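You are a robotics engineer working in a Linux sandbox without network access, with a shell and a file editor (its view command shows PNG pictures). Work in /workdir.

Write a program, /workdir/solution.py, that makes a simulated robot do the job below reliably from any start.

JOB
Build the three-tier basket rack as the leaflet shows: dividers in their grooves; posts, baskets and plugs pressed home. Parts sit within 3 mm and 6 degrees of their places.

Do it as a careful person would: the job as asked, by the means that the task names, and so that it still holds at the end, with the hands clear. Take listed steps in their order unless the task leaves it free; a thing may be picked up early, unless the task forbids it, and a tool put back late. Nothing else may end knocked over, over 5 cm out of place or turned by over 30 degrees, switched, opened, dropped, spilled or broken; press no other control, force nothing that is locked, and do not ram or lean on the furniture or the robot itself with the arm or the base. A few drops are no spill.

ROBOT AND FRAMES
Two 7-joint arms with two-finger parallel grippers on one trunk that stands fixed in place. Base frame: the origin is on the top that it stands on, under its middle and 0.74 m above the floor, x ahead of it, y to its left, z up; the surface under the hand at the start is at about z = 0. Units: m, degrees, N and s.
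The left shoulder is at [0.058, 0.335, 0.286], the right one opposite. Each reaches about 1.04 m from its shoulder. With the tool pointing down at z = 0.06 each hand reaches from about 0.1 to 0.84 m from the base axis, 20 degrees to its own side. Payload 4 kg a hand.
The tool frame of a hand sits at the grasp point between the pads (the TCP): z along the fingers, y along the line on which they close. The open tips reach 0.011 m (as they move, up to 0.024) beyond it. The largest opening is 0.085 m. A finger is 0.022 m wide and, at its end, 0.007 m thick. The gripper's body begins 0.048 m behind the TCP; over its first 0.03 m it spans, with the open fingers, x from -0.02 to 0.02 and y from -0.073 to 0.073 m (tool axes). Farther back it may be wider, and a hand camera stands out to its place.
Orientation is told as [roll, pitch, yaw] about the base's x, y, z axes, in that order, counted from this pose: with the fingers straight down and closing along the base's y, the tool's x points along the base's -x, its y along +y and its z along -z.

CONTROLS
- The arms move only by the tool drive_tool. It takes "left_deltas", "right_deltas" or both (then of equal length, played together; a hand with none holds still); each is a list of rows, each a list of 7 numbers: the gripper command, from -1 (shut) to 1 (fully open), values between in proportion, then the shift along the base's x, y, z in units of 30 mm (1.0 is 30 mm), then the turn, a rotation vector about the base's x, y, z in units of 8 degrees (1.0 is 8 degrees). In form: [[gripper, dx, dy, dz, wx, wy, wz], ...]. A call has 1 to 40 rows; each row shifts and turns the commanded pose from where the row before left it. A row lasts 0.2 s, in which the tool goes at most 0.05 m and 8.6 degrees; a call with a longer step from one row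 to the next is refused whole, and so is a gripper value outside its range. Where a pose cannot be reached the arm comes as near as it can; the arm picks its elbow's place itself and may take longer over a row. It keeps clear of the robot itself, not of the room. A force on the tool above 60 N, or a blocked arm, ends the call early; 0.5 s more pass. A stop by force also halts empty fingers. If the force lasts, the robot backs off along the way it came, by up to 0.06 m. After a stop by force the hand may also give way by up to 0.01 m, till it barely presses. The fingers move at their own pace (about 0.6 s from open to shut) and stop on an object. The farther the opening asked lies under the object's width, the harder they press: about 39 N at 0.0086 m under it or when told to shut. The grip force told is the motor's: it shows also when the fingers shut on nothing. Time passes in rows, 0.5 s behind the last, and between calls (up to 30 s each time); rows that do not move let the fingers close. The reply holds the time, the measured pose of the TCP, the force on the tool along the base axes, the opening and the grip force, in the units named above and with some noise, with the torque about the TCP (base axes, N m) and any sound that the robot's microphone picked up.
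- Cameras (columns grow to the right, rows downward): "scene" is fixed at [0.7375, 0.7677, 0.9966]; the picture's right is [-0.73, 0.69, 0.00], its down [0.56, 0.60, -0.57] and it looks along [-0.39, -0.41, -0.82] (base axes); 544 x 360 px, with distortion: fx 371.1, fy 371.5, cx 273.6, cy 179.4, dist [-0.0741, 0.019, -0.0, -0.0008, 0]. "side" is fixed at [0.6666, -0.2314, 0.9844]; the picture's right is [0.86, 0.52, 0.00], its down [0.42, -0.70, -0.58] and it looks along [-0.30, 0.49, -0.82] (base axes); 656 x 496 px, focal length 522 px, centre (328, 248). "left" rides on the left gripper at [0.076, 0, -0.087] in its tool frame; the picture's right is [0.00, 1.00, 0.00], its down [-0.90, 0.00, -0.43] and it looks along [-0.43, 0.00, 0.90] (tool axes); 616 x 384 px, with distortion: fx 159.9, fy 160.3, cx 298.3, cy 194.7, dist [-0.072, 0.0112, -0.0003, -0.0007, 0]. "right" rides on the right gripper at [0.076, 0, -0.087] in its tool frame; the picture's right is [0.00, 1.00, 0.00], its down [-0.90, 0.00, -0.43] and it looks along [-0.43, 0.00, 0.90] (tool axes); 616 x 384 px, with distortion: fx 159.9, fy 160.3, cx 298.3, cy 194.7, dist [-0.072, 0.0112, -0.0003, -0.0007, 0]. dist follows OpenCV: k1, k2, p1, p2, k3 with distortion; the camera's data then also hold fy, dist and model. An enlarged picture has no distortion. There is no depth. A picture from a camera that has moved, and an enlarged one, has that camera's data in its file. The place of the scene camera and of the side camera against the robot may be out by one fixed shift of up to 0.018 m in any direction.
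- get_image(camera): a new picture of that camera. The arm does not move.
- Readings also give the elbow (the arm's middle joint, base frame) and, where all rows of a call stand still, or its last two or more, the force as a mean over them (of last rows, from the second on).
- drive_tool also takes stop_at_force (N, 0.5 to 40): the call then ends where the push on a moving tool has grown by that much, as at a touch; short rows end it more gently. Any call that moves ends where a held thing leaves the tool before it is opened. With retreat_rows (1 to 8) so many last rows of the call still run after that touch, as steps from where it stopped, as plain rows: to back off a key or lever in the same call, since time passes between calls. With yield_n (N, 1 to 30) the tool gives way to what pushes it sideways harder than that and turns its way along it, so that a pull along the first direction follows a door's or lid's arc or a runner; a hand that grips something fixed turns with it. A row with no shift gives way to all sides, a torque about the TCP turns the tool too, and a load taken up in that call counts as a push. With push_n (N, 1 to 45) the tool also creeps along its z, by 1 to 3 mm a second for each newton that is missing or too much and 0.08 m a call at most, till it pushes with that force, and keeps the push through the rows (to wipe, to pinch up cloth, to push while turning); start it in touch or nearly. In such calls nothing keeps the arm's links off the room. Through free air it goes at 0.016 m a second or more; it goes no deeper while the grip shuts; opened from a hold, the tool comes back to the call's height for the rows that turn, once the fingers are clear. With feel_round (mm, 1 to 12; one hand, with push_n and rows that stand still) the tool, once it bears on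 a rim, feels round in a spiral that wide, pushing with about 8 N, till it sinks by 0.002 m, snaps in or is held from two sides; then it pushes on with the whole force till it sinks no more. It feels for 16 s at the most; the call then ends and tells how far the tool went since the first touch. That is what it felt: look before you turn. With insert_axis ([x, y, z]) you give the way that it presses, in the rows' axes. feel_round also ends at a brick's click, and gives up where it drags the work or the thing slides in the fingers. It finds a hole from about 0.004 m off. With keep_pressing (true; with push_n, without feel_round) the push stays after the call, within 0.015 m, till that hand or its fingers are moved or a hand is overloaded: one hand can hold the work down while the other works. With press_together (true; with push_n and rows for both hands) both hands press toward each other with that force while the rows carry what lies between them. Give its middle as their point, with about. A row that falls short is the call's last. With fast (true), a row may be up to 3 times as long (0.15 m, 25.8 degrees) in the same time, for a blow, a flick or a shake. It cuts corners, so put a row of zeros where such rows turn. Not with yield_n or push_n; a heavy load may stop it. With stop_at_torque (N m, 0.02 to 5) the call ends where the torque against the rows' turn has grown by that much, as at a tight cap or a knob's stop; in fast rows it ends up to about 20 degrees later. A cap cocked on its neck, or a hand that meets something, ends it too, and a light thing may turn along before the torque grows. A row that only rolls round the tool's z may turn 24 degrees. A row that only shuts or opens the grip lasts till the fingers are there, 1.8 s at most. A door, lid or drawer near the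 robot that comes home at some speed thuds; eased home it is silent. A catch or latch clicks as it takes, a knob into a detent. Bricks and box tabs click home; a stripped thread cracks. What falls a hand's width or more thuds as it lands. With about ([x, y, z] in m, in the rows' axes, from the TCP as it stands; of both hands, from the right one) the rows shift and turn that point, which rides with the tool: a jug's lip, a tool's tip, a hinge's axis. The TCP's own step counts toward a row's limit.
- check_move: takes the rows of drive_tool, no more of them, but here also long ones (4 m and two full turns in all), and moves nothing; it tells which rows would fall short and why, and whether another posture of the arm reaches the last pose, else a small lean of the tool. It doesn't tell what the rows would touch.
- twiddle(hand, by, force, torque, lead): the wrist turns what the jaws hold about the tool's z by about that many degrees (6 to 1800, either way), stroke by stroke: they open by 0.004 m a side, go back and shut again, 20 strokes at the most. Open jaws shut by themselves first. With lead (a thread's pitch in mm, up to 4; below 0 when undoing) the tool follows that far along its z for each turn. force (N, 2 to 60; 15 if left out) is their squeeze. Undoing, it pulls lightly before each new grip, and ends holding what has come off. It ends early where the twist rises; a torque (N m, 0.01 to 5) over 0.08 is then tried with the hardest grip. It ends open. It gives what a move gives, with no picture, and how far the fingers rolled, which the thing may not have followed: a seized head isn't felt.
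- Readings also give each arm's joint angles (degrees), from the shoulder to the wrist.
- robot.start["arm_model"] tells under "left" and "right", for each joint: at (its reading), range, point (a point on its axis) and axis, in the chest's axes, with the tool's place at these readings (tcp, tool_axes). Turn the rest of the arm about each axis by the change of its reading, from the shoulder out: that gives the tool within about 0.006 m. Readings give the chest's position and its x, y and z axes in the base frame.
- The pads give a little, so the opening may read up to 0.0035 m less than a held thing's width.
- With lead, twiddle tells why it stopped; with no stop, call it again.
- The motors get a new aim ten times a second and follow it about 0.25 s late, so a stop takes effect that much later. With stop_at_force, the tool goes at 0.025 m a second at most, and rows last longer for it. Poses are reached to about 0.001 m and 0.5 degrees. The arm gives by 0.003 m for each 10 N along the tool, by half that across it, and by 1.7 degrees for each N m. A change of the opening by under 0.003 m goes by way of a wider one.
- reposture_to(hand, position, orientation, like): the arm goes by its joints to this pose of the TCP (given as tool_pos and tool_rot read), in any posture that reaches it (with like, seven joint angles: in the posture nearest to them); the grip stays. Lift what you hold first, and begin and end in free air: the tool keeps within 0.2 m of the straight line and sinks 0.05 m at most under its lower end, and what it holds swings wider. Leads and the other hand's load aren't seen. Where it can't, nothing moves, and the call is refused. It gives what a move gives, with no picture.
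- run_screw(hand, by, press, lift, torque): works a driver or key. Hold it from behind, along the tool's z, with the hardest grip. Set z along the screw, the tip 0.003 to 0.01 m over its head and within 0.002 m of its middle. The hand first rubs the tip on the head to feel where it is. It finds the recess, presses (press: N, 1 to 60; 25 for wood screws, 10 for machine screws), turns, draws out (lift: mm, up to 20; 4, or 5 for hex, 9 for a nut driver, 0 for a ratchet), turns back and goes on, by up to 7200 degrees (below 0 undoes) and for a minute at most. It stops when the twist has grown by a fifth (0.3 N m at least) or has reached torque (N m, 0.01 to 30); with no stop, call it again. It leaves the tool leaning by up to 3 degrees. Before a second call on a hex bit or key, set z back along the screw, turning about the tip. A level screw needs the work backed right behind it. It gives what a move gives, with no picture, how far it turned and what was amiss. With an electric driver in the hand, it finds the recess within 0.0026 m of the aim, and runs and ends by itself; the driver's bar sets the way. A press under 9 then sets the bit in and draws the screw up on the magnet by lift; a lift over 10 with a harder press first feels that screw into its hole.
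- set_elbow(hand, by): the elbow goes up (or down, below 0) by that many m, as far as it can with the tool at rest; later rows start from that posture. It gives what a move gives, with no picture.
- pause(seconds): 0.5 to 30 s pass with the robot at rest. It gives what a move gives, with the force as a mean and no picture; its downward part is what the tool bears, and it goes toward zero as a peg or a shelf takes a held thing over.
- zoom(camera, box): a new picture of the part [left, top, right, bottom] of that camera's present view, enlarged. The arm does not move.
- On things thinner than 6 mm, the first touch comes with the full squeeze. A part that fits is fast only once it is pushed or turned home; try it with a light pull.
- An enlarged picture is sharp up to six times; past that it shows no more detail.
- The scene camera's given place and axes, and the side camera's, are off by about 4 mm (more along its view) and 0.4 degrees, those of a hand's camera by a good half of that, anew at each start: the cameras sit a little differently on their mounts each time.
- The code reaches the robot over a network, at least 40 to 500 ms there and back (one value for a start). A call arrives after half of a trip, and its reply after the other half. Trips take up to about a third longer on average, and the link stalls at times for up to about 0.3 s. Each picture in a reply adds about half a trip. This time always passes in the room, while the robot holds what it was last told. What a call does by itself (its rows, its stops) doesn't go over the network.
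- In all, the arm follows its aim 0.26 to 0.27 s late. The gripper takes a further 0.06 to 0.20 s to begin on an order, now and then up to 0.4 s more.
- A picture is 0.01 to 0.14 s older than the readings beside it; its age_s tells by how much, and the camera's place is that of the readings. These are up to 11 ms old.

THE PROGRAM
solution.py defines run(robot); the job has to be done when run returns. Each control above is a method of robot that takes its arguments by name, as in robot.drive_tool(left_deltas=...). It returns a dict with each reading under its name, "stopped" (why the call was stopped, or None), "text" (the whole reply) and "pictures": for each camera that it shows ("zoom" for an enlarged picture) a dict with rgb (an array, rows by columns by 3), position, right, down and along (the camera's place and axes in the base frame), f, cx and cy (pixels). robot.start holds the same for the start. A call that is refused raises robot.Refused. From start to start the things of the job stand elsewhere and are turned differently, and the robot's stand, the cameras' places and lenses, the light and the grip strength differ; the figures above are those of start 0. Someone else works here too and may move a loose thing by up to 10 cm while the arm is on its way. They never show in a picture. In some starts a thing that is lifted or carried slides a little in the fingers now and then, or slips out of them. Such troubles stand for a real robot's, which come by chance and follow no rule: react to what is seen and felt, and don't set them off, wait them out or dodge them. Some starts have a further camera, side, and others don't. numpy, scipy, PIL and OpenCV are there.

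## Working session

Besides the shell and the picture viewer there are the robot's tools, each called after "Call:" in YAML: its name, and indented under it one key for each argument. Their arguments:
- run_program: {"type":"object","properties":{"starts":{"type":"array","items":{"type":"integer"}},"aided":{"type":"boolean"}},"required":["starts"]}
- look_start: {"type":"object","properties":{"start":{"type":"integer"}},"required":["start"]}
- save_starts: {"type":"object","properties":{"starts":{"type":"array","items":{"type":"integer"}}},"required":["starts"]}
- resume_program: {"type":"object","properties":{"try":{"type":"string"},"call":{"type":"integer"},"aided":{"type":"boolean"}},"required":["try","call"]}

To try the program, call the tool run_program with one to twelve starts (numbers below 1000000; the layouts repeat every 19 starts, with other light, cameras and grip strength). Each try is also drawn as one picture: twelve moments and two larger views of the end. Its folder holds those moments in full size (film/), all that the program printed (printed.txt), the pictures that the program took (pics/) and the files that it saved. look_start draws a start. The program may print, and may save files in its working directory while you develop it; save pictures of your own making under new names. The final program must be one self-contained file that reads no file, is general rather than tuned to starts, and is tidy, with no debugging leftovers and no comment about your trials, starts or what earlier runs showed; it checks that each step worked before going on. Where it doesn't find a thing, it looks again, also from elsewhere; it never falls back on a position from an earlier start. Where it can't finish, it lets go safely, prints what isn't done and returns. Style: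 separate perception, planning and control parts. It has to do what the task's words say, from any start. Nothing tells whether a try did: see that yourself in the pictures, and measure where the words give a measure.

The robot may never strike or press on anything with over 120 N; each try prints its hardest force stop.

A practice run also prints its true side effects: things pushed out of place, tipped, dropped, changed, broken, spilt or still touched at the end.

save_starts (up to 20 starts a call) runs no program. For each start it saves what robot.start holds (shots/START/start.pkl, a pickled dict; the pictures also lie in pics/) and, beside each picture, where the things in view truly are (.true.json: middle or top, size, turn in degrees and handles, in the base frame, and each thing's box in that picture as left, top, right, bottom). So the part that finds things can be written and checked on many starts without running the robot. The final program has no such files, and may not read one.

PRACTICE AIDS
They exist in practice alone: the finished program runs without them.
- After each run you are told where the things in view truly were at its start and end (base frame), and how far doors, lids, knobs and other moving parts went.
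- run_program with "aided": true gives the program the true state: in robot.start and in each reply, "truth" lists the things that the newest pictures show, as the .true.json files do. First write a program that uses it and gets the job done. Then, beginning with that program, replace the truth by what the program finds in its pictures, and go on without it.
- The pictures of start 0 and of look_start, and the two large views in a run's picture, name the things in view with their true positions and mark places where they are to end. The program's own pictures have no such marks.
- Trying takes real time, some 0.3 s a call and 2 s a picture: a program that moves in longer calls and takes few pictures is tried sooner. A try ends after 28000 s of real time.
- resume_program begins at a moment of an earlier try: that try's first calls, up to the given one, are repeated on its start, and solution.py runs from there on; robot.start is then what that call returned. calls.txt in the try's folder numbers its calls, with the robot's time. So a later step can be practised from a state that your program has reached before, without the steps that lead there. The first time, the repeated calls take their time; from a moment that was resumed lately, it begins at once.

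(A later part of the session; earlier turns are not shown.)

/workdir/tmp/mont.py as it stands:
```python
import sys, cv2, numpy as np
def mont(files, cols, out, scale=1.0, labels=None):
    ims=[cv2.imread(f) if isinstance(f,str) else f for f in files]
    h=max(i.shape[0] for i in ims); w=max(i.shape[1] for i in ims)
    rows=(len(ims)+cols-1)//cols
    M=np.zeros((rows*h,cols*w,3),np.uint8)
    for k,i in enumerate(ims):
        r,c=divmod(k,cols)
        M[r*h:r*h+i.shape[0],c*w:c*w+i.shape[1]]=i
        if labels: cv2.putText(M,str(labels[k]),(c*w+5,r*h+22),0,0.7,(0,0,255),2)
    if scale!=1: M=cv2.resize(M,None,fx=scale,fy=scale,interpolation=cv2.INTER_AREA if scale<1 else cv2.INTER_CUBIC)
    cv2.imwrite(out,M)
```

View /workdir/tmp/m1.png

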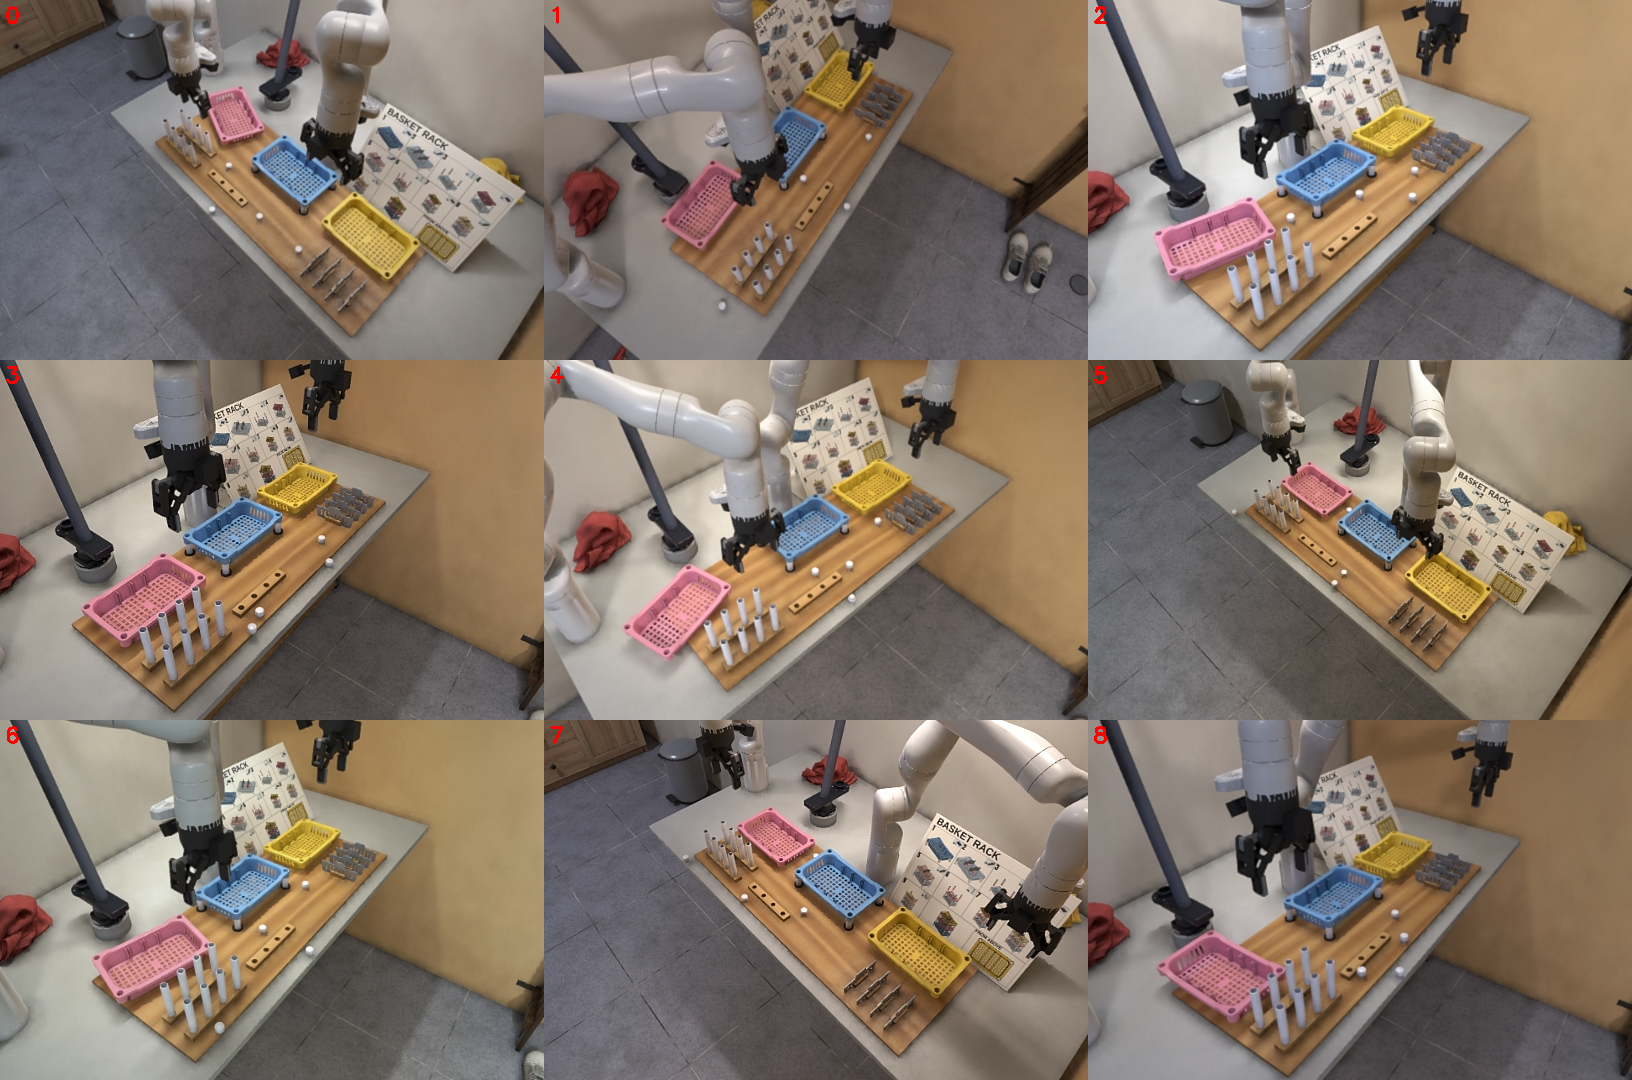

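View /workdir/tmp/m2.png

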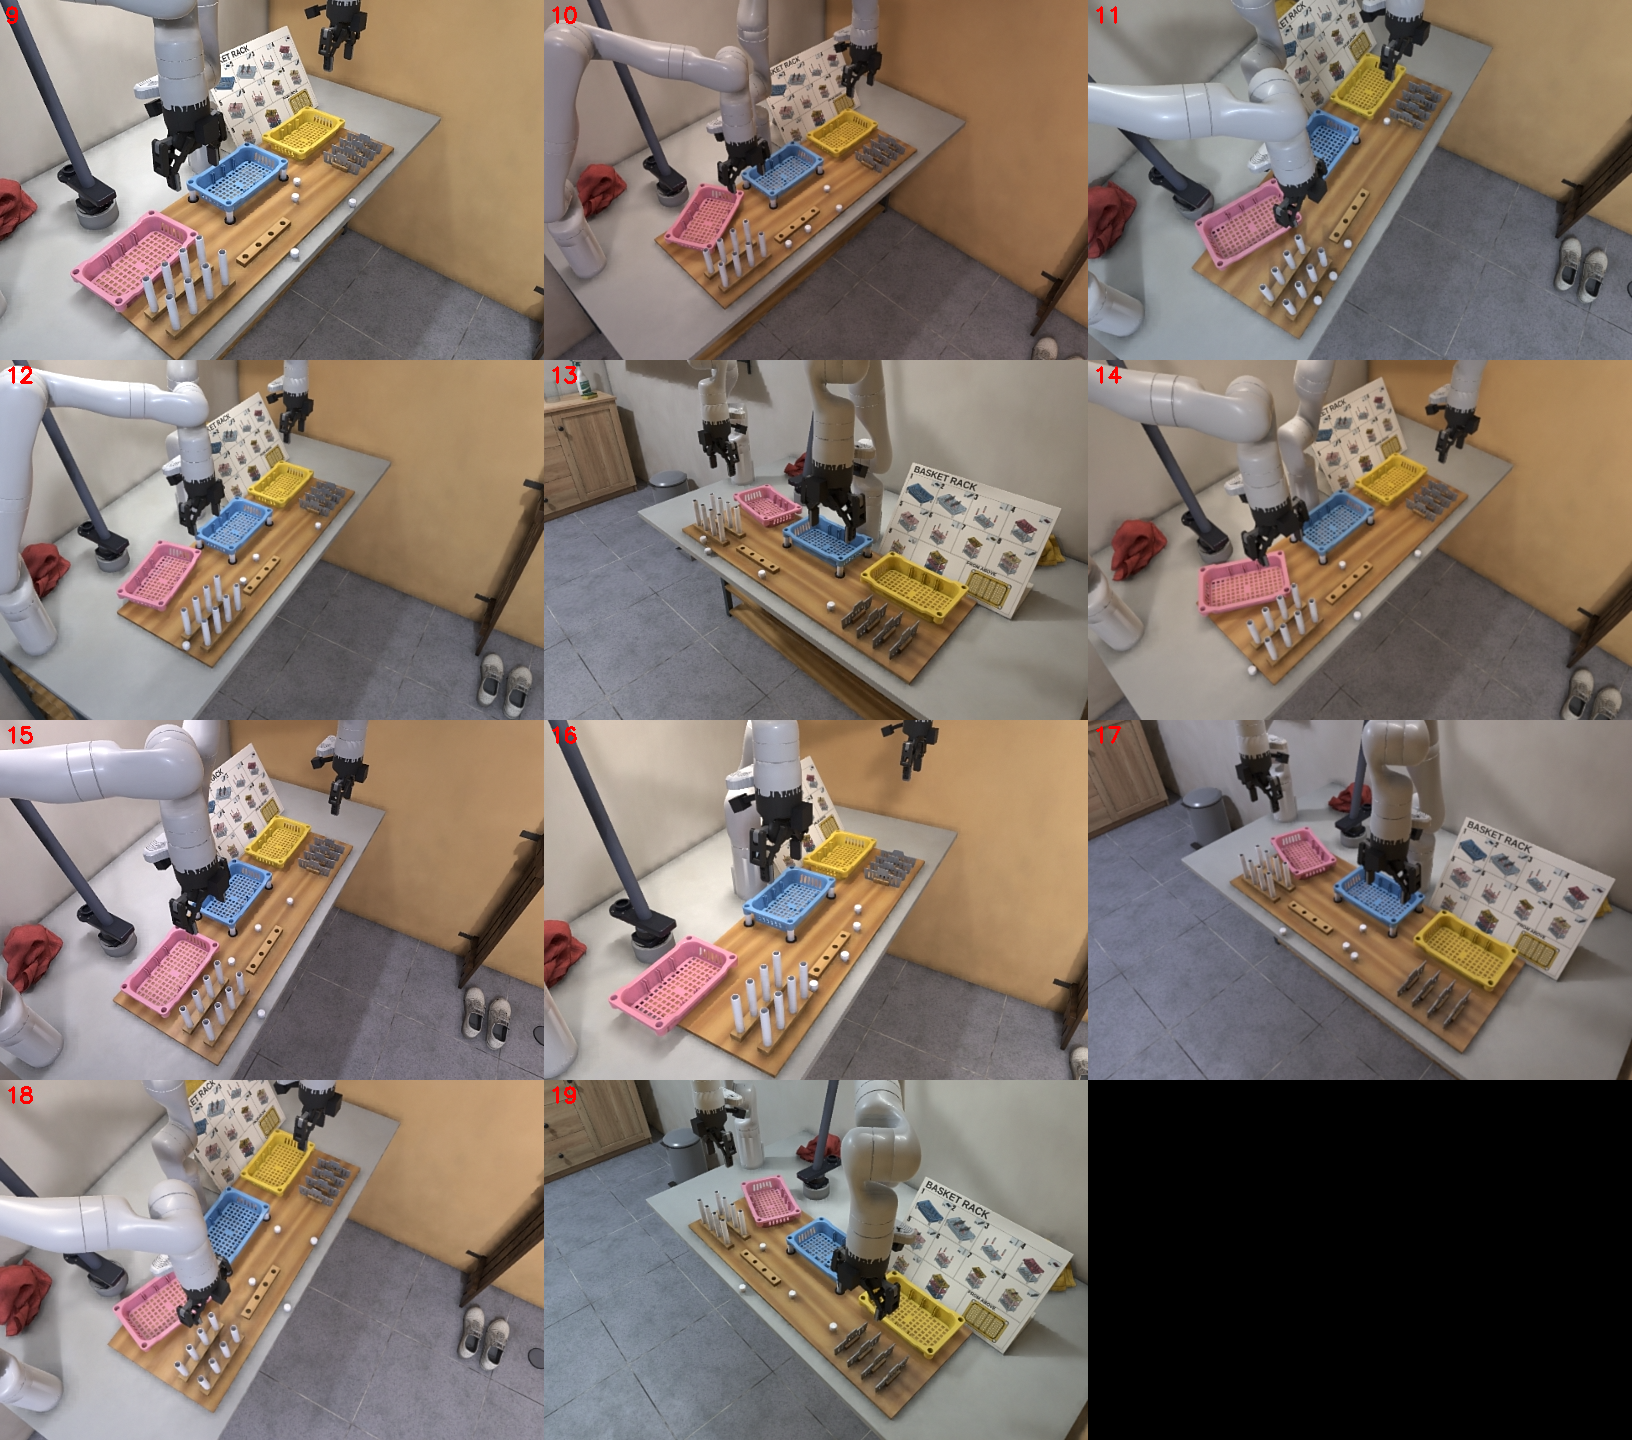

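```bash
cd /workdir; cat > tmp/tr.py <<'E'
import json,pickle,glob,sys
for i in range(20):
    T={}
    for f in glob.glob(f'shots/{i}/pics/*.true.json'):
        for t in json.load(open(f))['things']:
            T[(t['name'],tuple(t['centre']))]=t
    s=pickle.load(open(f'shots/{i}/start.pkl','rb'))
    print('==',i,list(s['pictures']),s['left_tool_pos'],s['right_tool_pos'],s['left_tool_rot'],s['right_tool_rot'], s['chest position'], 'f',s['pictures']['left']['f'],s['pictures']['right']['f'],s['pictures']['left']['rgb'].shape, s['pictures']['scene']['rgb'].shape)
    for n in sorted(set(k[0] for k in T)):
        L=sorted([t for k,t in T.items() if k[0]==n],key=lambda t:t['centre'])
        if n in('short post','grey divider'): L=[L[0],L[-1]]
        print('  ',n,[(t['centre'],t['yaw'],t['tilt']) for t in L], L[0]['size'])
E
python3 tmp/tr.py
```

```text
== 0 ['scene', 'right', 'left', 'side'] [0.3382, 0.5001, 0.3733] [0.3738, 0.0421, 0.2559] [0.0, 0.0, 0.0] [0.0, 0.0, 0.0] [-0.0, -0.0002, 0.2859] f 159.9 159.9 (384, 616, 3) (360, 544, 3)
   domed plug [([0.343, 0.125, 0.024], -44.0, 0), ([0.484, 0.213, 0.012], 135.0, 0)] [0.02, 0.02, 0.023]
   grey divider [([0.385, 0.55, 0.037], 90.0, 0), ([0.385, 0.685, 0.037], 90.0, 0)] [0.002, 0.122, 0.049]
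   pink basket [([0.192, -0.032, 0.036], 68.0, 0)] [0.244, 0.156, 0.048]
   short post [([0.35, -0.105, 0.067], 90.0, 0), ([0.415, 0.033, 0.067], 90.0, 0)] [0.017, 0.017, 0.105]
   yellow basket [([0.218, 0.605, 0.036], 90.0, 0)] [0.244, 0.156, 0.048]
== 1 ['scene', 'right', 'left', 'side'] [0.3911, 0.4269, 0.3724] [0.3743, 0.0376, 0.3635] [0.0, 0.0, 0.0] [0.1, 0.0, 0.0] [0.0, -0.0, 0.2858] f 159.9 159.9 (384, 616, 3) (360, 544, 3)
   domed plug [([0.35, -0.189, 0.012], 175.0, 0), ([0.417, 0.482, 0.024], -130.0, 0)] [0.02, 0.02, 0.023]
   grey divider [([0.385, 0.55, 0.037], 90.0, 0), ([0.385, 0.685, 0.037], 90.0, 0)] [0.002, 0.122, 0.049]
   pink basket [([0.14, 0.013, 0.036], -89.0, 0)] [0.244, 0.156, 0.048]
   short post [([0.35, -0.105, 0.067], 90.0, 0), ([0.415, 0.033, 0.067], 90.0, 0)] [0.017, 0.017, 0.105]
   yellow basket [([0.219, 0.633, 0.036], -89.0, 0)] [0.244, 0.156, 0.048]
== 2 ['scene', 'right', 'left', 'side'] [0.4307, 0.4556, 0.3645] [0.375, 0.0296, 0.3075] [0.0, 0.0, 0.0] [0.0, 0.0, 0.0] [0.0002, 0.0, 0.2858] f 159.9 159.9 (384, 616, 3) (360, 544, 3)
   domed plug [([0.251, 0.13, 0.024], 95.0, 0), ([0.323, 0.308, 0.024], 180.0, 0)] [0.02, 0.02, 0.023]
   grey divider [([0.385, 0.55, 0.037], 90.0, 0), ([0.385, 0.685, 0.037], 90.0, 0)] [0.002, 0.122, 0.049]
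   pink basket [([0.181, -0.038, 0.036], -108.0, 0)] [0.244, 0.156, 0.048]
   short post [([0.35, -0.105, 0.067], 90.0, 0), ([0.415, 0.033, 0.067], 90.0, 0)] [0.017, 0.017, 0.105]
   yellow basket [([0.218, 0.605, 0.036], 90.0, 0)] [0.244, 0.156, 0.048]
== 3 ['scene', 'right', 'left', 'side'] [0.3754, 0.4608, 0.3518] [0.3743, 0.0378, 0.3165] [0.0, 0.0, 0.0] [0.0, 0.0, 0.0] [0.0002, -0.0001, 0.2857] f 159.9 159.9 (384, 616, 3) (360, 544, 3)
   domed plug [([0.411, 0.44, 0.024], -37.0, 0), ([0.459, 0.082, 0.024], 163.0, 0)] [0.02, 0.02, 0.023]
   grey divider [([0.385, 0.55, 0.037], 90.0, 0), ([0.385, 0.685, 0.037], 90.0, 0)] [0.002, 0.122, 0.049]
   pink basket [([0.218, -0.005, 0.036], 90.0, 0)] [0.244, 0.156, 0.048]
   short post [([0.35, -0.105, 0.067], 90.0, 0), ([0.415, 0.033, 0.067], 90.0, 0)] [0.017, 0.017, 0.105]
   yellow basket [([0.218, 0.605, 0.036], 90.0, 0)] [0.244, 0.156, 0.048]
== 4 ['scene', 'right', 'left', 'side'] [0.4089, 0.5754, 0.3039] [0.3742, 0.0368, 0.2558] [0.0, 0.0, 0.0] [0.0, 0.0, 0.0] [-0.0001, 0.0002, 0.2856] f 159.9 159.9 (384, 616, 3) (360, 544, 3)
   domed plug [([0.349, 0.227, 0.024], 164.0, 0), ([0.397, 0.314, 0.024], -44.0, 0)] [0.02, 0.02, 0.023]
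   grey divider [([0.385, 0.55, 0.037], 90.0, 0), ([0.385, 0.685, 0.037], 90.0, 0)] [0.002, 0.122, 0.049]
   pink basket [([0.218, -0.12, 0.036], 107.0, 0)] [0.244, 0.156, 0.048]
   short post [([0.35, -0.105, 0.067], 90.0, 0), ([0.415, 0.033, 0.067], 90.0, 0)] [0.017, 0.017, 0.105]
   yellow basket [([0.218, 0.605, 0.036], 90.0, 0)] [0.244, 0.156, 0.048]
== 5 ['scene', 'right', 'left', 'side'] [0.3649, 0.5483, 0.3559] [0.374, 0.0411, 0.3114] [0.0, 0.0, 0.0] [0.1, 0.0, -0.1] [-0.0, 0.0002, 0.2856] f 159.9 159.9 (384, 616, 3) (360, 544, 3)
   domed plug [([0.406, 0.322, 0.024], 110.0, 0), ([0.489, -0.167, 0.012], -53.0, 0)] [0.02, 0.02, 0.023]
   grey divider [([0.385, 0.55, 0.037], 90.0, 0), ([0.385, 0.685, 0.037], 90.0, 0)] [0.002, 0.122, 0.049]
   pink basket [([0.218, -0.005, 0.036], 90.0, 0)] [0.244, 0.156, 0.048]
   short post [([0.35, -0.105, 0.067], 90.0, 0), ([0.415, 0.033, 0.067], 90.0, 0)] [0.017, 0.017, 0.105]
   yellow basket [([0.218, 0.605, 0.036], 90.0, 0)] [0.244, 0.156, 0.048]
== 6 ['scene', 'right', 'left', 'side'] [0.3954, 0.433, 0.384] [0.3754, 0.0237, 0.2931] [0.0, 0.0, 0.0] [0.0, 0.0, 0.0] [0.0001, -0.0002, 0.286] f 159.9 159.9 (384, 616, 3) (360, 544, 3)
   domed plug [([0.455, -0.071, 0.024], 46.0, 0), ([0.483, 0.229, 0.012], -153.0, 0)] [0.02, 0.02, 0.023]
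   grey divider [([0.385, 0.55, 0.037], 90.0, 0), ([0.385, 0.685, 0.037], 90.0, 0)] [0.002, 0.122, 0.049]
   pink basket [([0.208, -0.026, 0.036], 76.0, 0)] [0.244, 0.156, 0.048]
   short post [([0.35, -0.105, 0.067], 90.0, 0), ([0.415, 0.033, 0.067], 90.0, 0)] [0.017, 0.017, 0.105]
   yellow basket [([0.218, 0.605, 0.036], 90.0, 0)] [0.244, 0.156, 0.048]
== 7 ['scene', 'right', 'left', 'side'] [0.2116, 0.7804, 0.2906] [0.3752, 0.0252, 0.3655] [0.0, 0.0, 0.0] [0.0, 0.0, 0.0] [0.0001, 0.0002, 0.2857] f 159.9 159.9 (384, 616, 3) (360, 544, 3)
   domed plug [([0.171, 0.147, 0.024], 69.0, 0), ([0.488, -0.151, 0.012], -72.0, 0)] [0.02, 0.02, 0.023]
   grey divider [([0.385, 0.55, 0.037], 90.0, 0), ([0.385, 0.685, 0.037], 90.0, 0)] [0.002, 0.122, 0.049]
   pink basket [([0.218, -0.005, 0.036], 90.0, 0)] [0.244, 0.156, 0.048]
   short post [([0.35, -0.105, 0.067], 90.0, 0), ([0.415, 0.033, 0.067], 90.0, 0)] [0.017, 0.017, 0.105]
   yellow basket [([0.218, 0.605, 0.036], 90.0, 0)] [0.244, 0.156, 0.048]
== 8 ['scene', 'right', 'left', 'side'] [0.4753, 0.5991, 0.2906] [0.3753, -0.0263, 0.3278] [0.0, 0.0, 0.0] [0.0, 0.0, 0.0] [-0.0002, -0.0001, 0.2856] f 159.9 159.9 (384, 616, 3) (360, 544, 3)
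   domed plug [([0.426, 0.125, 0.024], -149.0, 0), ([0.443, 0.281, 0.024], 179.0, 0)] [0.02, 0.02, 0.023]
   grey divider [([0.385, 0.55, 0.037], 90.0, 0), ([0.385, 0.685, 0.037], 90.0, 0)] [0.002, 0.122, 0.049]
   pink basket [([0.194, -0.067, 0.036], 1.0, 0)] [0.244, 0.156, 0.048]
   short post [([0.35, -0.105, 0.067], 90.0, 0), ([0.415, 0.033, 0.067], 90.0, 0)] [0.017, 0.017, 0.105]
   yellow basket [([0.218, 0.605, 0.036], 90.0, 0)] [0.244, 0.156, 0.048]
== 9 ['scene', 'right', 'left', 'side'] [0.37, 0.5062, 0.3507] [0.3752, 0.0243, 0.305] [0.0, 0.0, 0.0] [0.0, 0.0, 0.0] [0.0, 0.0001, 0.2859] f 159.9 159.9 (384, 616, 3) (360, 544, 3)
   domed plug [([0.368, 0.35, 0.024], -33.0, 0), ([0.49, 0.437, 0.012], -103.0, 0)] [0.02, 0.02, 0.023]
   grey divider [([0.385, 0.55, 0.037], 90.0, 0), ([0.385, 0.685, 0.037], 90.0, 0)] [0.002, 0.122, 0.049]
   pink basket [([0.229, -0.046, 0.036], 95.0, 0)] [0.244, 0.156, 0.048]
   short post [([0.35, -0.105, 0.067], 90.0, 0), ([0.415, 0.033, 0.067], 90.0, 0)] [0.017, 0.017, 0.105]
   yellow basket [([0.218, 0.605, 0.036], 90.0, 0)] [0.244, 0.156, 0.048]
== 10 ['scene', 'right', 'left', 'side'] [0.3884, 0.4683, 0.368] [0.3738, 0.0418, 0.2869] [0.0, 0.0, 0.0] [0.0, 0.0, 0.0] [0.0001, 0.0001, 0.2859] f 159.9 159.9 (384, 616, 3) (360, 544, 3)
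   domed plug [([0.438, 0.108, 0.024], -152.0, 0), ([0.452, 0.317, 0.024], -158.0, 0)] [0.02, 0.02, 0.023]
   grey divider [([0.385, 0.55, 0.037], 90.0, 0), ([0.385, 0.685, 0.037], 90.0, 0)] [0.002, 0.122, 0.049]
   pink basket [([0.192, 0.0, 0.036], 117.0, 0)] [0.244, 0.156, 0.048]
   short post [([0.35, -0.105, 0.067], 90.0, 0), ([0.415, 0.033, 0.067], 90.0, 0)] [0.017, 0.017, 0.105]
   yellow basket [([0.218, 0.605, 0.036], 90.0, 0)] [0.244, 0.156, 0.048]
== 11 ['scene', 'right', 'left', 'side'] [0.3932, 0.4272, 0.362] [0.3706, 0.0646, 0.2557] [0.0, 0.0, 0.0] [0.0, 0.0, 0.0] [-0.0, -0.0001, 0.2857] f 159.9 159.9 (384, 616, 3) (360, 544, 3)
   domed plug [([0.439, 0.108, 0.024], 0.0, 0), ([0.452, -0.053, 0.024], 4.0, 0)] [0.02, 0.02, 0.023]
   grey divider [([0.385, 0.55, 0.037], 90.0, 0), ([0.385, 0.685, 0.037], 90.0, 0)] [0.002, 0.122, 0.049]
   pink basket [([0.189, 0.021, 0.036], -115.0, 0)] [0.244, 0.156, 0.048]
   short post [([0.35, -0.105, 0.067], 90.0, 0), ([0.415, 0.033, 0.067], 90.0, 0)] [0.017, 0.017, 0.105]
   yellow basket [([0.218, 0.605, 0.036], 90.0, 0)] [0.244, 0.156, 0.048]
== 12 ['scene', 'right', 'left', 'side'] [0.3687, 0.5071, 0.323] [0.3738, 0.0431, 0.2927] [0.0, 0.0, 0.0] [0.1, 0.0, -0.1] [-0.0001, -0.0, 0.2859] f 159.9 159.9 (384, 616, 3) (360, 544, 3)
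   domed plug [([0.418, 0.127, 0.024], 135.0, 0), ([0.422, -0.141, 0.024], 4.0, 0)] [0.02, 0.02, 0.023]
   grey divider [([0.435, 0.55, 0.037], 90.0, 0), ([0.435, 0.685, 0.037], 90.0, 0)] [0.002, 0.122, 0.049]
   pink basket [([0.205, 0.009, 0.036], -78.0, 0)] [0.244, 0.156, 0.048]
   short post [([0.4, -0.105, 0.067], 90.0, 0), ([0.465, 0.033, 0.067], 90.0, 0)] [0.017, 0.017, 0.105]
   yellow basket [([0.268, 0.605, 0.036], 90.0, 0)] [0.244, 0.156, 0.048]
== 13 ['scene', 'right', 'left', 'side'] [0.4625, 0.5232, 0.2949] [0.3756, 0.023, 0.2559] [0.0, 0.0, 0.0] [0.0, 0.0, 0.0] [0.0, 0.0, 0.2859] f 159.9 159.9 (384, 616, 3) (360, 544, 3)
   domed plug [([0.443, 0.258, 0.024], -92.0, 0), ([0.456, -0.017, 0.024], 65.0, 0)] [0.02, 0.02, 0.023]
   grey divider [([0.385, 0.55, 0.037], 90.0, 0), ([0.385, 0.685, 0.037], 90.0, 0)] [0.002, 0.122, 0.049]
   pink basket [([0.182, -0.023, 0.036], 79.0, 0)] [0.244, 0.156, 0.048]
   short post [([0.35, -0.105, 0.067], 90.0, 0), ([0.415, 0.033, 0.067], 90.0, 0)] [0.017, 0.017, 0.105]
   yellow basket [([0.218, 0.605, 0.036], 90.0, 0)] [0.244, 0.156, 0.048]
== 14 ['scene', 'right', 'left', 'side'] [0.4456, 0.5593, 0.2887] [0.376, 0.0109, 0.3058] [0.0, 0.0, 0.0] [0.1, 0.0, 0.0] [-0.0, -0.0001, 0.2856] f 159.9 159.9 (384, 616, 3) (360, 544, 3)
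   domed plug [([0.344, 0.212, 0.024], -117.0, 0), ([0.395, -0.162, 0.012], -4.0, 0)] [0.02, 0.02, 0.023]
   grey divider [([0.385, 0.55, 0.037], 90.0, 0), ([0.385, 0.685, 0.037], 90.0, 0)] [0.002, 0.122, 0.049]
   pink basket [([0.193, -0.024, 0.036], -123.0, 0)] [0.244, 0.156, 0.048]
   short post [([0.35, -0.105, 0.067], 90.0, 0), ([0.415, 0.033, 0.067], 90.0, 0)] [0.017, 0.017, 0.105]
   yellow basket [([0.218, 0.605, 0.036], 90.0, 0)] [0.244, 0.156, 0.048]
== 15 ['scene', 'right', 'left', 'side'] [0.4532, 0.5303, 0.3257] [0.3761, 0.0106, 0.3566] [0.0, 0.0, 0.0] [0.0, 0.0, 0.0] [-0.0, -0.0001, 0.2859] f 159.9 159.9 (384, 616, 3) (360, 544, 3)
   domed plug [([0.381, 0.376, 0.024], 40.0, 0), ([0.487, 0.01, 0.012], -170.0, 0)] [0.02, 0.02, 0.023]
   grey divider [([0.385, 0.55, 0.037], 90.0, 0), ([0.385, 0.685, 0.037], 90.0, 0)] [0.002, 0.122, 0.049]
   pink basket [([0.218, -0.005, 0.036], 90.0, 0)] [0.244, 0.156, 0.048]
   short post [([0.35, -0.105, 0.067], 90.0, 0), ([0.415, 0.033, 0.067], 90.0, 0)] [0.017, 0.017, 0.105]
   yellow basket [([0.218, 0.605, 0.036], 90.0, 0)] [0.244, 0.156, 0.048]
== 16 ['scene', 'right', 'left', 'side'] [0.4138, 0.6281, 0.3397] [0.3747, 0.0364, 0.3358] [0.0, 0.0, 0.0] [0.0, 0.0, 0.0] [0.0, -0.0, 0.2858] f 159.9 159.9 (384, 616, 3) (360, 544, 3)
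   domed plug [([0.384, 0.376, 0.024], 102.0, 0), ([0.436, 0.188, 0.024], -82.0, 0)] [0.02, 0.02, 0.023]
   grey divider [([0.385, 0.55, 0.037], 90.0, 0), ([0.385, 0.685, 0.037], 90.0, 0)] [0.002, 0.122, 0.049]
   pink basket [([0.163, -0.082, 0.036], -91.0, 0)] [0.244, 0.156, 0.048]
   short post [([0.35, -0.105, 0.067], 90.0, 0), ([0.415, 0.033, 0.067], 90.0, 0)] [0.017, 0.017, 0.105]
   yellow basket [([0.218, 0.605, 0.036], 90.0, 0)] [0.244, 0.156, 0.048]
== 17 ['scene', 'right', 'left', 'side'] [0.4107, 0.4738, 0.3161] [0.3757, 0.0218, 0.3364] [0.0, 0.0, 0.0] [0.1, 0.0, 0.0] [-0.0001, -0.0001, 0.2859] f 159.9 159.9 (384, 616, 3) (360, 544, 3)
   domed plug [([0.424, 0.388, 0.024], -171.0, 0), ([0.487, 0.163, 0.012], 151.0, 0)] [0.02, 0.02, 0.023]
   grey divider [([0.385, 0.55, 0.037], 90.0, 0), ([0.385, 0.685, 0.037], 90.0, 0)] [0.002, 0.122, 0.049]
   pink basket [([0.214, -0.048, 0.036], -109.0, 0)] [0.244, 0.156, 0.048]
   short post [([0.35, -0.105, 0.067], 90.0, 0), ([0.415, 0.033, 0.067], 90.0, 0)] [0.017, 0.017, 0.105]
   yellow basket [([0.218, 0.605, 0.036], 90.0, 0)] [0.244, 0.156, 0.048]
== 18 ['scene', 'right', 'left', 'side'] [0.3821, 0.4613, 0.3621] [0.3754, 0.0244, 0.2558] [0.0, 0.0, 0.0] [0.0, 0.0, 0.0] [-0.0, -0.0001, 0.2857] f 159.9 159.9 (384, 616, 3) (360, 544, 3)
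   domed plug [([0.34, 0.382, 0.024], -50.0, 0), ([0.485, 0.18, 0.012], -21.0, 0)] [0.02, 0.02, 0.023]
   grey divider [([0.385, 0.55, 0.037], 90.0, 0), ([0.385, 0.685, 0.037], 90.0, 0)] [0.002, 0.122, 0.049]
   pink basket [([0.2, 0.021, 0.036], -108.0, 0)] [0.244, 0.156, 0.048]
   short post [([0.35, -0.105, 0.067], 90.0, 0), ([0.415, 0.033, 0.067], 90.0, 0)] [0.017, 0.017, 0.105]
   yellow basket [([0.218, 0.605, 0.036], 90.0, 0)] [0.244, 0.156, 0.048]
== 19 ['scene', 'right', 'left', 'side'] [0.4422, 0.6086, 0.2912] [0.3758, 0.0185, 0.3157] [0.0, 0.0, 0.0] [0.0, 0.0, 0.0] [-0.0, -0.0001, 0.2859] f 159.9 159.9 (384, 616, 3) (360, 544, 3)
   domed plug [([0.343, 0.125, 0.024], -44.0, 0), ([0.484, 0.213, 0.012], 135.0, 0)] [0.02, 0.02, 0.023]
   grey divider [([0.385, 0.55, 0.037], 90.0, 0), ([0.385, 0.685, 0.037], 90.0, 0)] [0.002, 0.122, 0.049]
   pink basket [([0.192, -0.032, 0.036], 68.0, 0)] [0.244, 0.156, 0.048]
   short post [([0.35, -0.105, 0.067], 90.0, 0), ([0.415, 0.033, 0.067], 90.0, 0)] [0.017, 0.017, 0.105]
   yellow basket [([0.218, 0.605, 0.036], 90.0, 0)] [0.244, 0.156, 0.048]
```

```bash
cd /workdir; cat > solution.py <<'E'
import numpy as np, cv2
def save(r,name):
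    for c,p in r['pictures'].items():
        cv2.imwrite(f'{name}_{c}.png',p['rgb'][:,:,::-1])
        print(name,c,{k:(v if k!='rgb' else v.shape) for k,v in p.items()})
def run(robot):
    print([k for k in dir(robot) if not k.startswith('__')])
    print(robot.start.keys())
    print(robot.start.get('truth'))
    r=robot.zoom(camera='scene',box=[350,85,545,290]); save(r,'leaf'); print(r['text'])
    r=robot.drive_tool(left_deltas=[[1,1,0,1,0,0,0]]*8); save(r,'mv'); print(r['text']); print(r.keys())
    r=robot.zoom(camera='scene',box=[350,85,545,290]); save(r,'leaf2')
    r=robot.zoom(camera='scene',box=[370,90,460,180]); save(r,'leaf3')
    r=robot.zoom(camera='scene',box=[440,110,540,210]); save(r,'leaf4')
    r=robot.zoom(camera='scene',box=[350,150,450,240]); save(r,'leaf5')
    r=robot.zoom(camera='scene',box=[410,180,510,280]); save(r,'leaf6')
    r=robot.zoom(camera='scene',box=[245,120,345,215]); save(r,'blue')
    r=robot.zoom(camera='scene',box=[145,85,275,200]); save(r,'posts')
    r=robot.zoom(camera='scene',box=[290,185,430,320]); save(r,'div')
E
```

```text
(no output)
```

Call:
run_program:
  starts: [7]
  aided: true

```text
start 7: the program crashed; ended at 0 s after 1 calls; force stops 0; side effects: none; picture: runs/002_start7/film.png
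truly, at the start (base frame, m): grey divider middle [0.385, 0.55, 0.037], turned 90.0 degrees; grey divider middle [0.385, 0.595, 0.037], turned 90.0 degrees; grey divider middle [0.385, 0.64, 0.037], turned 90.0 degrees; grey divider middle [0.385, 0.685, 0.037], turned 90.0 degrees; pink basket middle [0.218, -0.005, 0.036], turned 90.0 degrees; yellow basket middle [0.218, 0.605, 0.036], turned 90.0 degrees; short post middle [0.415, -0.105, 0.067], turned 90.0 degrees; short post middle [0.415, -0.059, 0.067], turned 90.0 degrees; short post middle [0.415, -0.013, 0.067], turned 90.0 degrees; short post middle [0.415, 0.033, 0.067], turned 90.0 degrees; short post middle [0.35, -0.105, 0.067], turned 90.0 degrees; short post middle [0.35, -0.059, 0.067], turned 90.0 degrees; short post middle [0.35, -0.013, 0.067], turned 90.0 degrees; short post middle [0.35, 0.033, 0.067], turned 90.0 degrees; domed plug middle [0.171, 0.147, 0.024], turned 69.0 degrees; domed plug middle [0.488, -0.151, 0.012], turned -72.0 degrees
truly, at the end (base frame, m): grey divider middle [0.385, 0.55, 0.037], turned 90.0 degrees; grey divider middle [0.385, 0.595, 0.037], turned 90.0 degrees; grey divider middle [0.385, 0.64, 0.037], turned 90.0 degrees; grey divider middle [0.385, 0.685, 0.037], turned 90.0 degrees; pink basket middle [0.218, -0.005, 0.036], turned 90.0 degrees; yellow basket middle [0.218, 0.605, 0.036], turned 90.0 degrees; short post middle [0.415, -0.105, 0.067], turned 90.0 degrees; short post middle [0.415, -0.059, 0.067], turned 90.0 degrees; short post middle [0.415, -0.013, 0.067], turned 90.0 degrees; short post middle [0.415, 0.033, 0.067], turned 90.0 degrees; short post middle [0.35, -0.105, 0.067], turned 90.0 degrees; short post middle [0.35, -0.059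, 0.067], turned 90.0 degrees; short post middle [0.35, -0.013, 0.067], turned 90.0 degrees; short post middle [0.35, 0.033, 0.067], turned 90.0 degrees; domed plug middle [0.171, 0.147, 0.024], turned 69.0 degrees; domed plug middle [0.488, -0.151, 0.012], turned -72.0 degrees
': 0, 'foot_top_z': [0.012, 0.061]}, {'name': 'grey divider', 'centre': [0.385, 0.685, 0.037], 'size': [0.002, 0.122, 0.049], 'yaw': 90.0, 'tilt': 0, 'foot_top_z': [0.012, 0.061]}, {'name': 'pink basket', 'centre': [0.218, -0.005, 0.036], 'size': [0.244, 0.156, 0.048], 'yaw': 90.0, 'tilt': 0, 'foot_top_z': [0.012, 0.06]}, {'name': 'yellow basket', 'centre': [0.218, 0.605, 0.036], 'size': [0.244, 0.156, 0.048], 'yaw': 90.0, 'tilt': 0, 'foot_top_z': [0.012, 0.06]}, {'name': 'short post', 'centre': [0.415, -0.105, 0.067], 'size': [0.017, 0.017, 0.105], 'yaw': 90.0, 'tilt': 0, 'foot_top_z': [0.015, 0.119]}, {'name': 'short post', 'centre': [0.415, -0.059, 0.067], 'size': [0.017, 0.017, 0.105], 'yaw': 90.0, 'tilt': 0, 'foot_top_z': [0.015, 0.119]}, {'name': 'short post', 'centre': [0.415, -0.013, 0.067], 'size': [0.017, 0.017, 0.105], 'yaw': 90.0, 'tilt': 0, 'foot_top_z': [0.015, 0.119]}, {'name': 'short post', 'centre': [0.415, 0.033, 0.067], 'size': [0.017, 0.017, 0.105], 'yaw': 90.0, 'tilt': 0, 'foot_top_z': [0.015, 0.119]}, {'name': 'short post', 'centre': [0.35, -0.105, 0.067], 'size': [0.017, 0.017, 0.105], 'yaw': 90.0, 'tilt': 0, 'foot_top_z': [0.015, 0.119]}, {'name': 'short post', 'centre': [0.35, -0.059, 0.067], 'size': [0.017, 0.017, 0.105], 'yaw': 90.0, 'tilt': 0, 'foot_top_z': [0.015, 0.119]}, {'name': 'short post', 'centre': [0.35, -0.013, 0.067], 'size': [0.017, 0.017, 0.105], 'yaw': 90.0, 'tilt': 0, 'foot_top_z': [0.015, 0.119]}, {'name': 'short post', 'centre': [0.35, 0.033, 0.067], 'size':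 [0.017, 0.017, 0.105], 'yaw': 90.0, 'tilt': 0, 'foot_top_z': [0.015, 0.119]}, {'name': 'domed plug', 'centre': [0.171, 0.147, 0.024], 'size': [0.02, 0.02, 0.023], 'yaw': 69.0, 'tilt': 0, 'foot_top_z': [0.012, 0.035]}, {'name': 'domed plug', 'centre': [0.488, -0.151, 0.012], 'size': [0.02, 0.02, 0.023], 'yaw': -72.0, 'tilt': 0, 'foot_top_z': [0.0, 0.023]}]
Traceback (most recent call last):
  File "solution.py", line 10, in run
    r=robot.zoom(camera='scene',box=[350,85,545,290]); save(r,'leaf'); print(r['text'])
Refused: 545 is not a number from 0 to 544
```

```bash
cd /workdir; sed -i 's/545/544/g; /robot.start.get/d' solution.py
```

```text
(no output)
```

Call:
run_program:
  starts: [7]
  aided: true

```text
start 7: the program ran to its end; ended at 6 s after 10 calls; force stops 0; side effects: none; picture: runs/003_start7/film.png
truly, at the start (base frame, m): grey divider middle [0.385, 0.55, 0.037], turned 90.0 degrees; grey divider middle [0.385, 0.595, 0.037], turned 90.0 degrees; grey divider middle [0.385, 0.64, 0.037], turned 90.0 degrees; grey divider middle [0.385, 0.685, 0.037], turned 90.0 degrees; pink basket middle [0.218, -0.005, 0.036], turned 90.0 degrees; yellow basket middle [0.218, 0.605, 0.036], turned 90.0 degrees; short post middle [0.415, -0.105, 0.067], turned 90.0 degrees; short post middle [0.415, -0.059, 0.067], turned 90.0 degrees; short post middle [0.415, -0.013, 0.067], turned 90.0 degrees; short post middle [0.415, 0.033, 0.067], turned 90.0 degrees; short post middle [0.35, -0.105, 0.067], turned 90.0 degrees; short post middle [0.35, -0.059, 0.067], turned 90.0 degrees; short post middle [0.35, -0.013, 0.067], turned 90.0 degrees; short post middle [0.35, 0.033, 0.067], turned 90.0 degrees; domed plug middle [0.171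, 0.147, 0.024], turned 69.0 degrees; domed plug middle [0.488, -0.151, 0.012], turned -72.0 degrees
truly, at the end (base frame, m): grey divider middle [0.385, 0.55, 0.037], turned 90.0 degrees; grey divider middle [0.385, 0.595, 0.037], turned 90.0 degrees; grey divider middle [0.385, 0.64, 0.037], turned 90.0 degrees; grey divider middle [0.385, 0.685, 0.037], turned 90.0 degrees; pink basket middle [0.218, -0.005, 0.036], turned 90.0 degrees; yellow basket middle [0.218, 0.605, 0.036], turned 90.0 degrees; short post middle [0.415, -0.105, 0.067], turned 90.0 degrees; short post middle [0.415, -0.059, 0.067], turned 90.0 degrees; short post middle [0.415, -0.013, 0.067], turned 90.0 degrees; short post middle [0.415, 0.033, 0.067], turned 90.0 degrees; short post middle [0.35, -0.105, 0.067], turned 90.0 degrees; short post middle [0.35, -0.059, 0.067], turned 90.0 degrees; short post middle [0.35, -0.013, 0.067], turned 90.0 degrees; short post middle [0.35, 0.033, 0.067], turned 90.0 degrees; domed plug middle [0.171, 0.147, 0.024], turned 69.0 degrees; domed plug middle [0.488, -0.151, 0.012], turned -72.0 degrees
rce', 'left_joint angles', 'left_elbow', 'left hand out of reach, approached as far as the arm can', 'right_tool_pos', 'right_tool_rot', 'right_contact_force', 'right_ft_torque', 'right_grip_width', 'right_grasp_force', 'right_joint angles', 'right_elbow', "left joints allow a turn about the tool's z of", 'chest position', 'chest axes', 'truth', 'pictures'])
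leaf2 zoom {'position': array([0.7957, 0.8347, 0.9483]), 'right': array([-0.7355,  0.6776,  0.    ]), 'down': array([ 0.5246,  0.5694, -0.6329]), 'along': array([-0.4289, -0.4655, -0.7742]), 'f': 667.5, 'cx': 56.7, 'cy': 164.9, 'age_s': 0.043, 'rgb': (358, 544, 3)}
leaf3 zoom {'position': array([0.7957, 0.8347, 0.9483]), 'right': array([-0.7355,  0.6776,  0.    ]), 'down': array([ 0.5246,  0.5694, -0.6329]), 'along': array([-0.4289, -0.4655, -0.7742]), 'f': 1547.3, 'cx': -289.0, 'cy': 356.0, 'age_s': 0.045, 'rgb': (358, 544, 3)}
leaf4 zoom {'position': array([0.7957, 0.8347, 0.9483]), 'right': array([-0.7355,  0.6776,  0.    ]), 'down': array([ 0.5246,  0.5694, -0.6329]), 'along': array([-0.4289, -0.4655, -0.7742]), 'f': 1373.0, 'cx': -458.2, 'cy': 248.6, 'age_s': 0.05, 'rgb': (358, 544, 3)}
leaf5 zoom {'position': array([0.7957, 0.8347, 0.9483]), 'right': array([-0.7355,  0.6776,  0.    ]), 'down': array([ 0.5246,  0.5694, -0.6329]), 'along': array([-0.4289, -0.4655, -0.7742]), 'f': 1553.0, 'cx': -230.0, 'cy': 116.9, 'age_s': 0.022, 'rgb': (358, 544, 3)}
leaf6 zoom {'position': array([0.7957, 0.8347, 0.9483]), 'right': array([-0.7355,  0.6776,  0.    ]), 'down': array([ 0.5246,  0.5694, -0.6329]), 'along': array([-0.4289, -0.4655, -0.7742]), 'f': 1377.4, 'cx': -391.5, 'cy': -2.2, 'age_s': 0.044, 'rgb': (358, 544, 3)}
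blue zoom {'position': array([0.7957, 0.8347, 0.9483]), 'right': array([-0.7355,  0.6776,  0.    ]), 'down': array([ 0.5246,  0.5694, -0.6329]), 'along': array([-0.4289, -0.4655, -0.7742]), 'f': 1490.6, 'cx': 190.9, 'cy': 224.2, 'age_s': 0.05, 'rgb': (358, 544, 3)}
posts zoom {'position': array([0.7957, 0.8347, 0.9483]), 'right': array([-0.7355,  0.6776,  0.    ]), 'down': array([ 0.5246,  0.5694, -0.6329]), 'along': array([-0.4289, -0.4655, -0.7742]), 'f': 1223.0, 'cx': 470.3, 'cy': 294.2, 'age_s': 0.018, 'rgb': (358, 544, 3)}
div zoom {'position': array([0.7957, 0.8347, 0.9483]), 'right': array([-0.7355,  0.6776,  0.    ]), 'down': array([ 0.5246,  0.5694, -0.6329]), 'along': array([-0.4289, -0.4655, -0.7742]), 'f': 1030.6, 'cx': 42.7, 'cy': -14.7, 'age_s': 0.021, 'rgb': (358, 544, 3)}
```

```bash
cd /workdir; ls -R runs/003_start7; cat runs/003_start7/calls.txt; cut -c1-400 runs/003_start7/printed.txt; python3 -c "
import sys; sys.path.insert(0,'tmp')
from mont import mont
d='runs/003_start7/'
mont([d+n+'_zoom.png' for n in ['leaf3','leaf4','leaf5','leaf6']],2,'tmp/m1.png',scale=1.7)
mont([d+n+'_zoom.png' for n in ['leaf2','blue','posts','div']],2,'tmp/m2.png',scale=1.7)
"
```

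```text
runs/003_start7:
blue_zoom.png
calls.txt
div_zoom.png
film
film.png
leaf2_zoom.png
leaf3_zoom.png
leaf4_zoom.png
leaf5_zoom.png
leaf6_zoom.png
leaf_zoom.png
pics
posts_zoom.png
printed.txt
solution.py

runs/003_start7/film:
00_0s.png
01_0s.png
02_0s.png
03_5s.png
04_5s.png
05_5s.png
06_5s.png
07_5s.png
08_5s.png
09_6s.png
10_6s.png
11_6s.png

runs/003_start7/pics:
000_left.json
000_left.png
000_right.json
000_right.png
000_scene.json
000_scene.png
000_side.json
000_side.png
001_zoom.json
001_zoom.png
003_zoom.json
003_zoom.png
004_zoom.json
004_zoom.png
005_zoom.json
005_zoom.png
006_zoom.json
006_zoom.png
007_zoom.json
007_zoom.png
008_zoom.json
008_zoom.png
009_zoom.json
009_zoom.png
011_zoom.json
011_zoom.png
1 0.2 s zoom
2 2.7 s drive_tool
3 2.9 s zoom
4 3.3 s zoom
5 3.6 s zoom
6 4.0 s zoom
7 4.4 s zoom
8 4.7 s zoom
9 5.1 s zoom
10 5.5 s zoom
['Refused', '_answer', '_n', 'start']
dict_keys(['stopped', 'text', 't', 'left_tool_pos', 'left_tool_rot', 'left_contact_force', 'left_ft_torque', 'left_grip_width', 'left_grasp_force', 'left_joint angles', 'left_elbow', 'right_tool_pos', 'right_tool_rot', 'right_contact_force', 'right_ft_torque', 'right_grip_width', 'right_grasp_force', 'right_joint angles', 'right_elbow', 'chest position', 'chest axes', 'truth', 'pictures', 'arm_mod
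leaf zoom {'position': array([0.7957, 0.8347, 0.9483]), 'right': array([-0.7355,  0.6776,  0.    ]), 'down': array([ 0.5246,  0.5694, -0.6329]), 'along': array([-0.4289, -0.4655, -0.7742]), 'f': 667.5, 'cx': 56.7, 'cy': 164.9, 'age_s': 0.022, 'rgb': (358, 544, 3)}
1.68 times; it has an f, cx and cy of its own
t: 2.7
left_tool_pos: [0.3715, 0.7782, 0.4508]
left_tool_rot: [0.4, -0.3, 0.0]
left_contact_force: [0.2, 0.0, 0.9]
left_ft_torque: [0.02, 0.0, 0.0]
left_grip_width: 0.0851
left_grasp_force: 0.0
left_joint angles: [-54.7, 39.1, 3.0, 22.8, -2.3, 117.7, -123.9]
left_elbow: [0.2103, 0.5507, 0.611]
left hand out of reach, approached as far as the arm can: row 6 (row 6: joint 6 at its end (1 is at the shoulder); short by 0.026 m and 1.0 degrees)
right_tool_pos: [0.3752, 0.0252, 0.3656]
right_tool_rot: [0.0, 0.0, 0.0]
right_contact_force: [0.4, -0.3, 0.6]
right_ft_torque: [0.02, 0.02, -0.03]
right_grip_width: 0.0851
right_grasp_force: 0.1
right_joint angles: [50.6, 22.3, 3.9, 67.6, -1.5, 90.1, 133.0]
right_elbow: [0.1636, -0.2079, 0.6747]
left joints allow a turn about the tool's z of: [300.0, -50.0]
chest position: [0.0001, 0.0002, 0.2857]
chest axes: [[1.0, -0.0001, 0.0], [0.0001, 1.0, 0.0], [0.0, 0.0, 1.0]]
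dict_keys(['stopped', 'text', 't', 'left_tool_pos', 'left_tool_rot', 'left_contact_force', 'left_ft_torque', 'left_grip_width', 'left_grasp_force', 'left_joint angles', 'left_elbow', 'left hand out of reach, approached as far as the arm can', 'right_tool_pos', 'right_tool_rot', 'right_contact_force', 'right_ft_torque', 'right_grip_width', 'right_grasp_force', 'right_joint angles', 'right_elbow', "
leaf2 zoom {'position': array([0.7957, 0.8347, 0.9483]), 'right': array([-0.7355,  0.6776,  0.    ]), 'down': array([ 0.5246,  0.5694, -0.6329]), 'along': array([-0.4289, -0.4655, -0.7742]), 'f': 667.5, 'cx': 56.7, 'cy': 164.9, 'age_s': 0.043, 'rgb': (358, 544, 3)}
leaf3 zoom {'position': array([0.7957, 0.8347, 0.9483]), 'right': array([-0.7355,  0.6776,  0.    ]), 'down': array([ 0.5246,  0.5694, -0.6329]), 'along': array([-0.4289, -0.4655, -0.7742]), 'f': 1547.3, 'cx': -289.0, 'cy': 356.0, 'age_s': 0.045, 'rgb': (358, 544, 3)}
leaf4 zoom {'position': array([0.7957, 0.8347, 0.9483]), 'right': array([-0.7355,  0.6776,  0.    ]), 'down': array([ 0.5246,  0.5694, -0.6329]), 'along': array([-0.4289, -0.4655, -0.7742]), 'f': 1373.0, 'cx': -458.2, 'cy': 248.6, 'age_s': 0.05, 'rgb': (358, 544, 3)}
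leaf5 zoom {'position': array([0.7957, 0.8347, 0.9483]), 'right': array([-0.7355,  0.6776,  0.    ]), 'down': array([ 0.5246,  0.5694, -0.6329]), 'along': array([-0.4289, -0.4655, -0.7742]), 'f': 1553.0, 'cx': -230.0, 'cy': 116.9, 'age_s': 0.022, 'rgb': (358, 544, 3)}
leaf6 zoom {'position': array([0.7957, 0.8347, 0.9483]), 'right': array([-0.7355,  0.6776,  0.    ]), 'down': array([ 0.5246,  0.5694, -0.6329]), 'along': array([-0.4289, -0.4655, -0.7742]), 'f': 1377.4, 'cx': -391.5, 'cy': -2.2, 'age_s': 0.044, 'rgb': (358, 544, 3)}
blue zoom {'position': array([0.7957, 0.8347, 0.9483]), 'right': array([-0.7355,  0.6776,  0.    ]), 'down': array([ 0.5246,  0.5694, -0.6329]), 'along': array([-0.4289, -0.4655, -0.7742]), 'f': 1490.6, 'cx': 190.9, 'cy': 224.2, 'age_s': 0.05, 'rgb': (358, 544, 3)}
posts zoom {'position': array([0.7957, 0.8347, 0.9483]), 'right': array([-0.7355,  0.6776,  0.    ]), 'down': array([ 0.5246,  0.5694, -0.6329]), 'along': array([-0.4289, -0.4655, -0.7742]), 'f': 1223.0, 'cx': 470.3, 'cy': 294.2, 'age_s': 0.018, 'rgb': (358, 544, 3)}
div zoom {'position': array([0.7957, 0.8347, 0.9483]), 'right': array([-0.7355,  0.6776,  0.    ]), 'down': array([ 0.5246,  0.5694, -0.6329]), 'along': array([-0.4289, -0.4655, -0.7742]), 'f': 1030.6, 'cx': 42.7, 'cy': -14.7, 'age_s': 0.021, 'rgb': (358, 544, 3)}
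```

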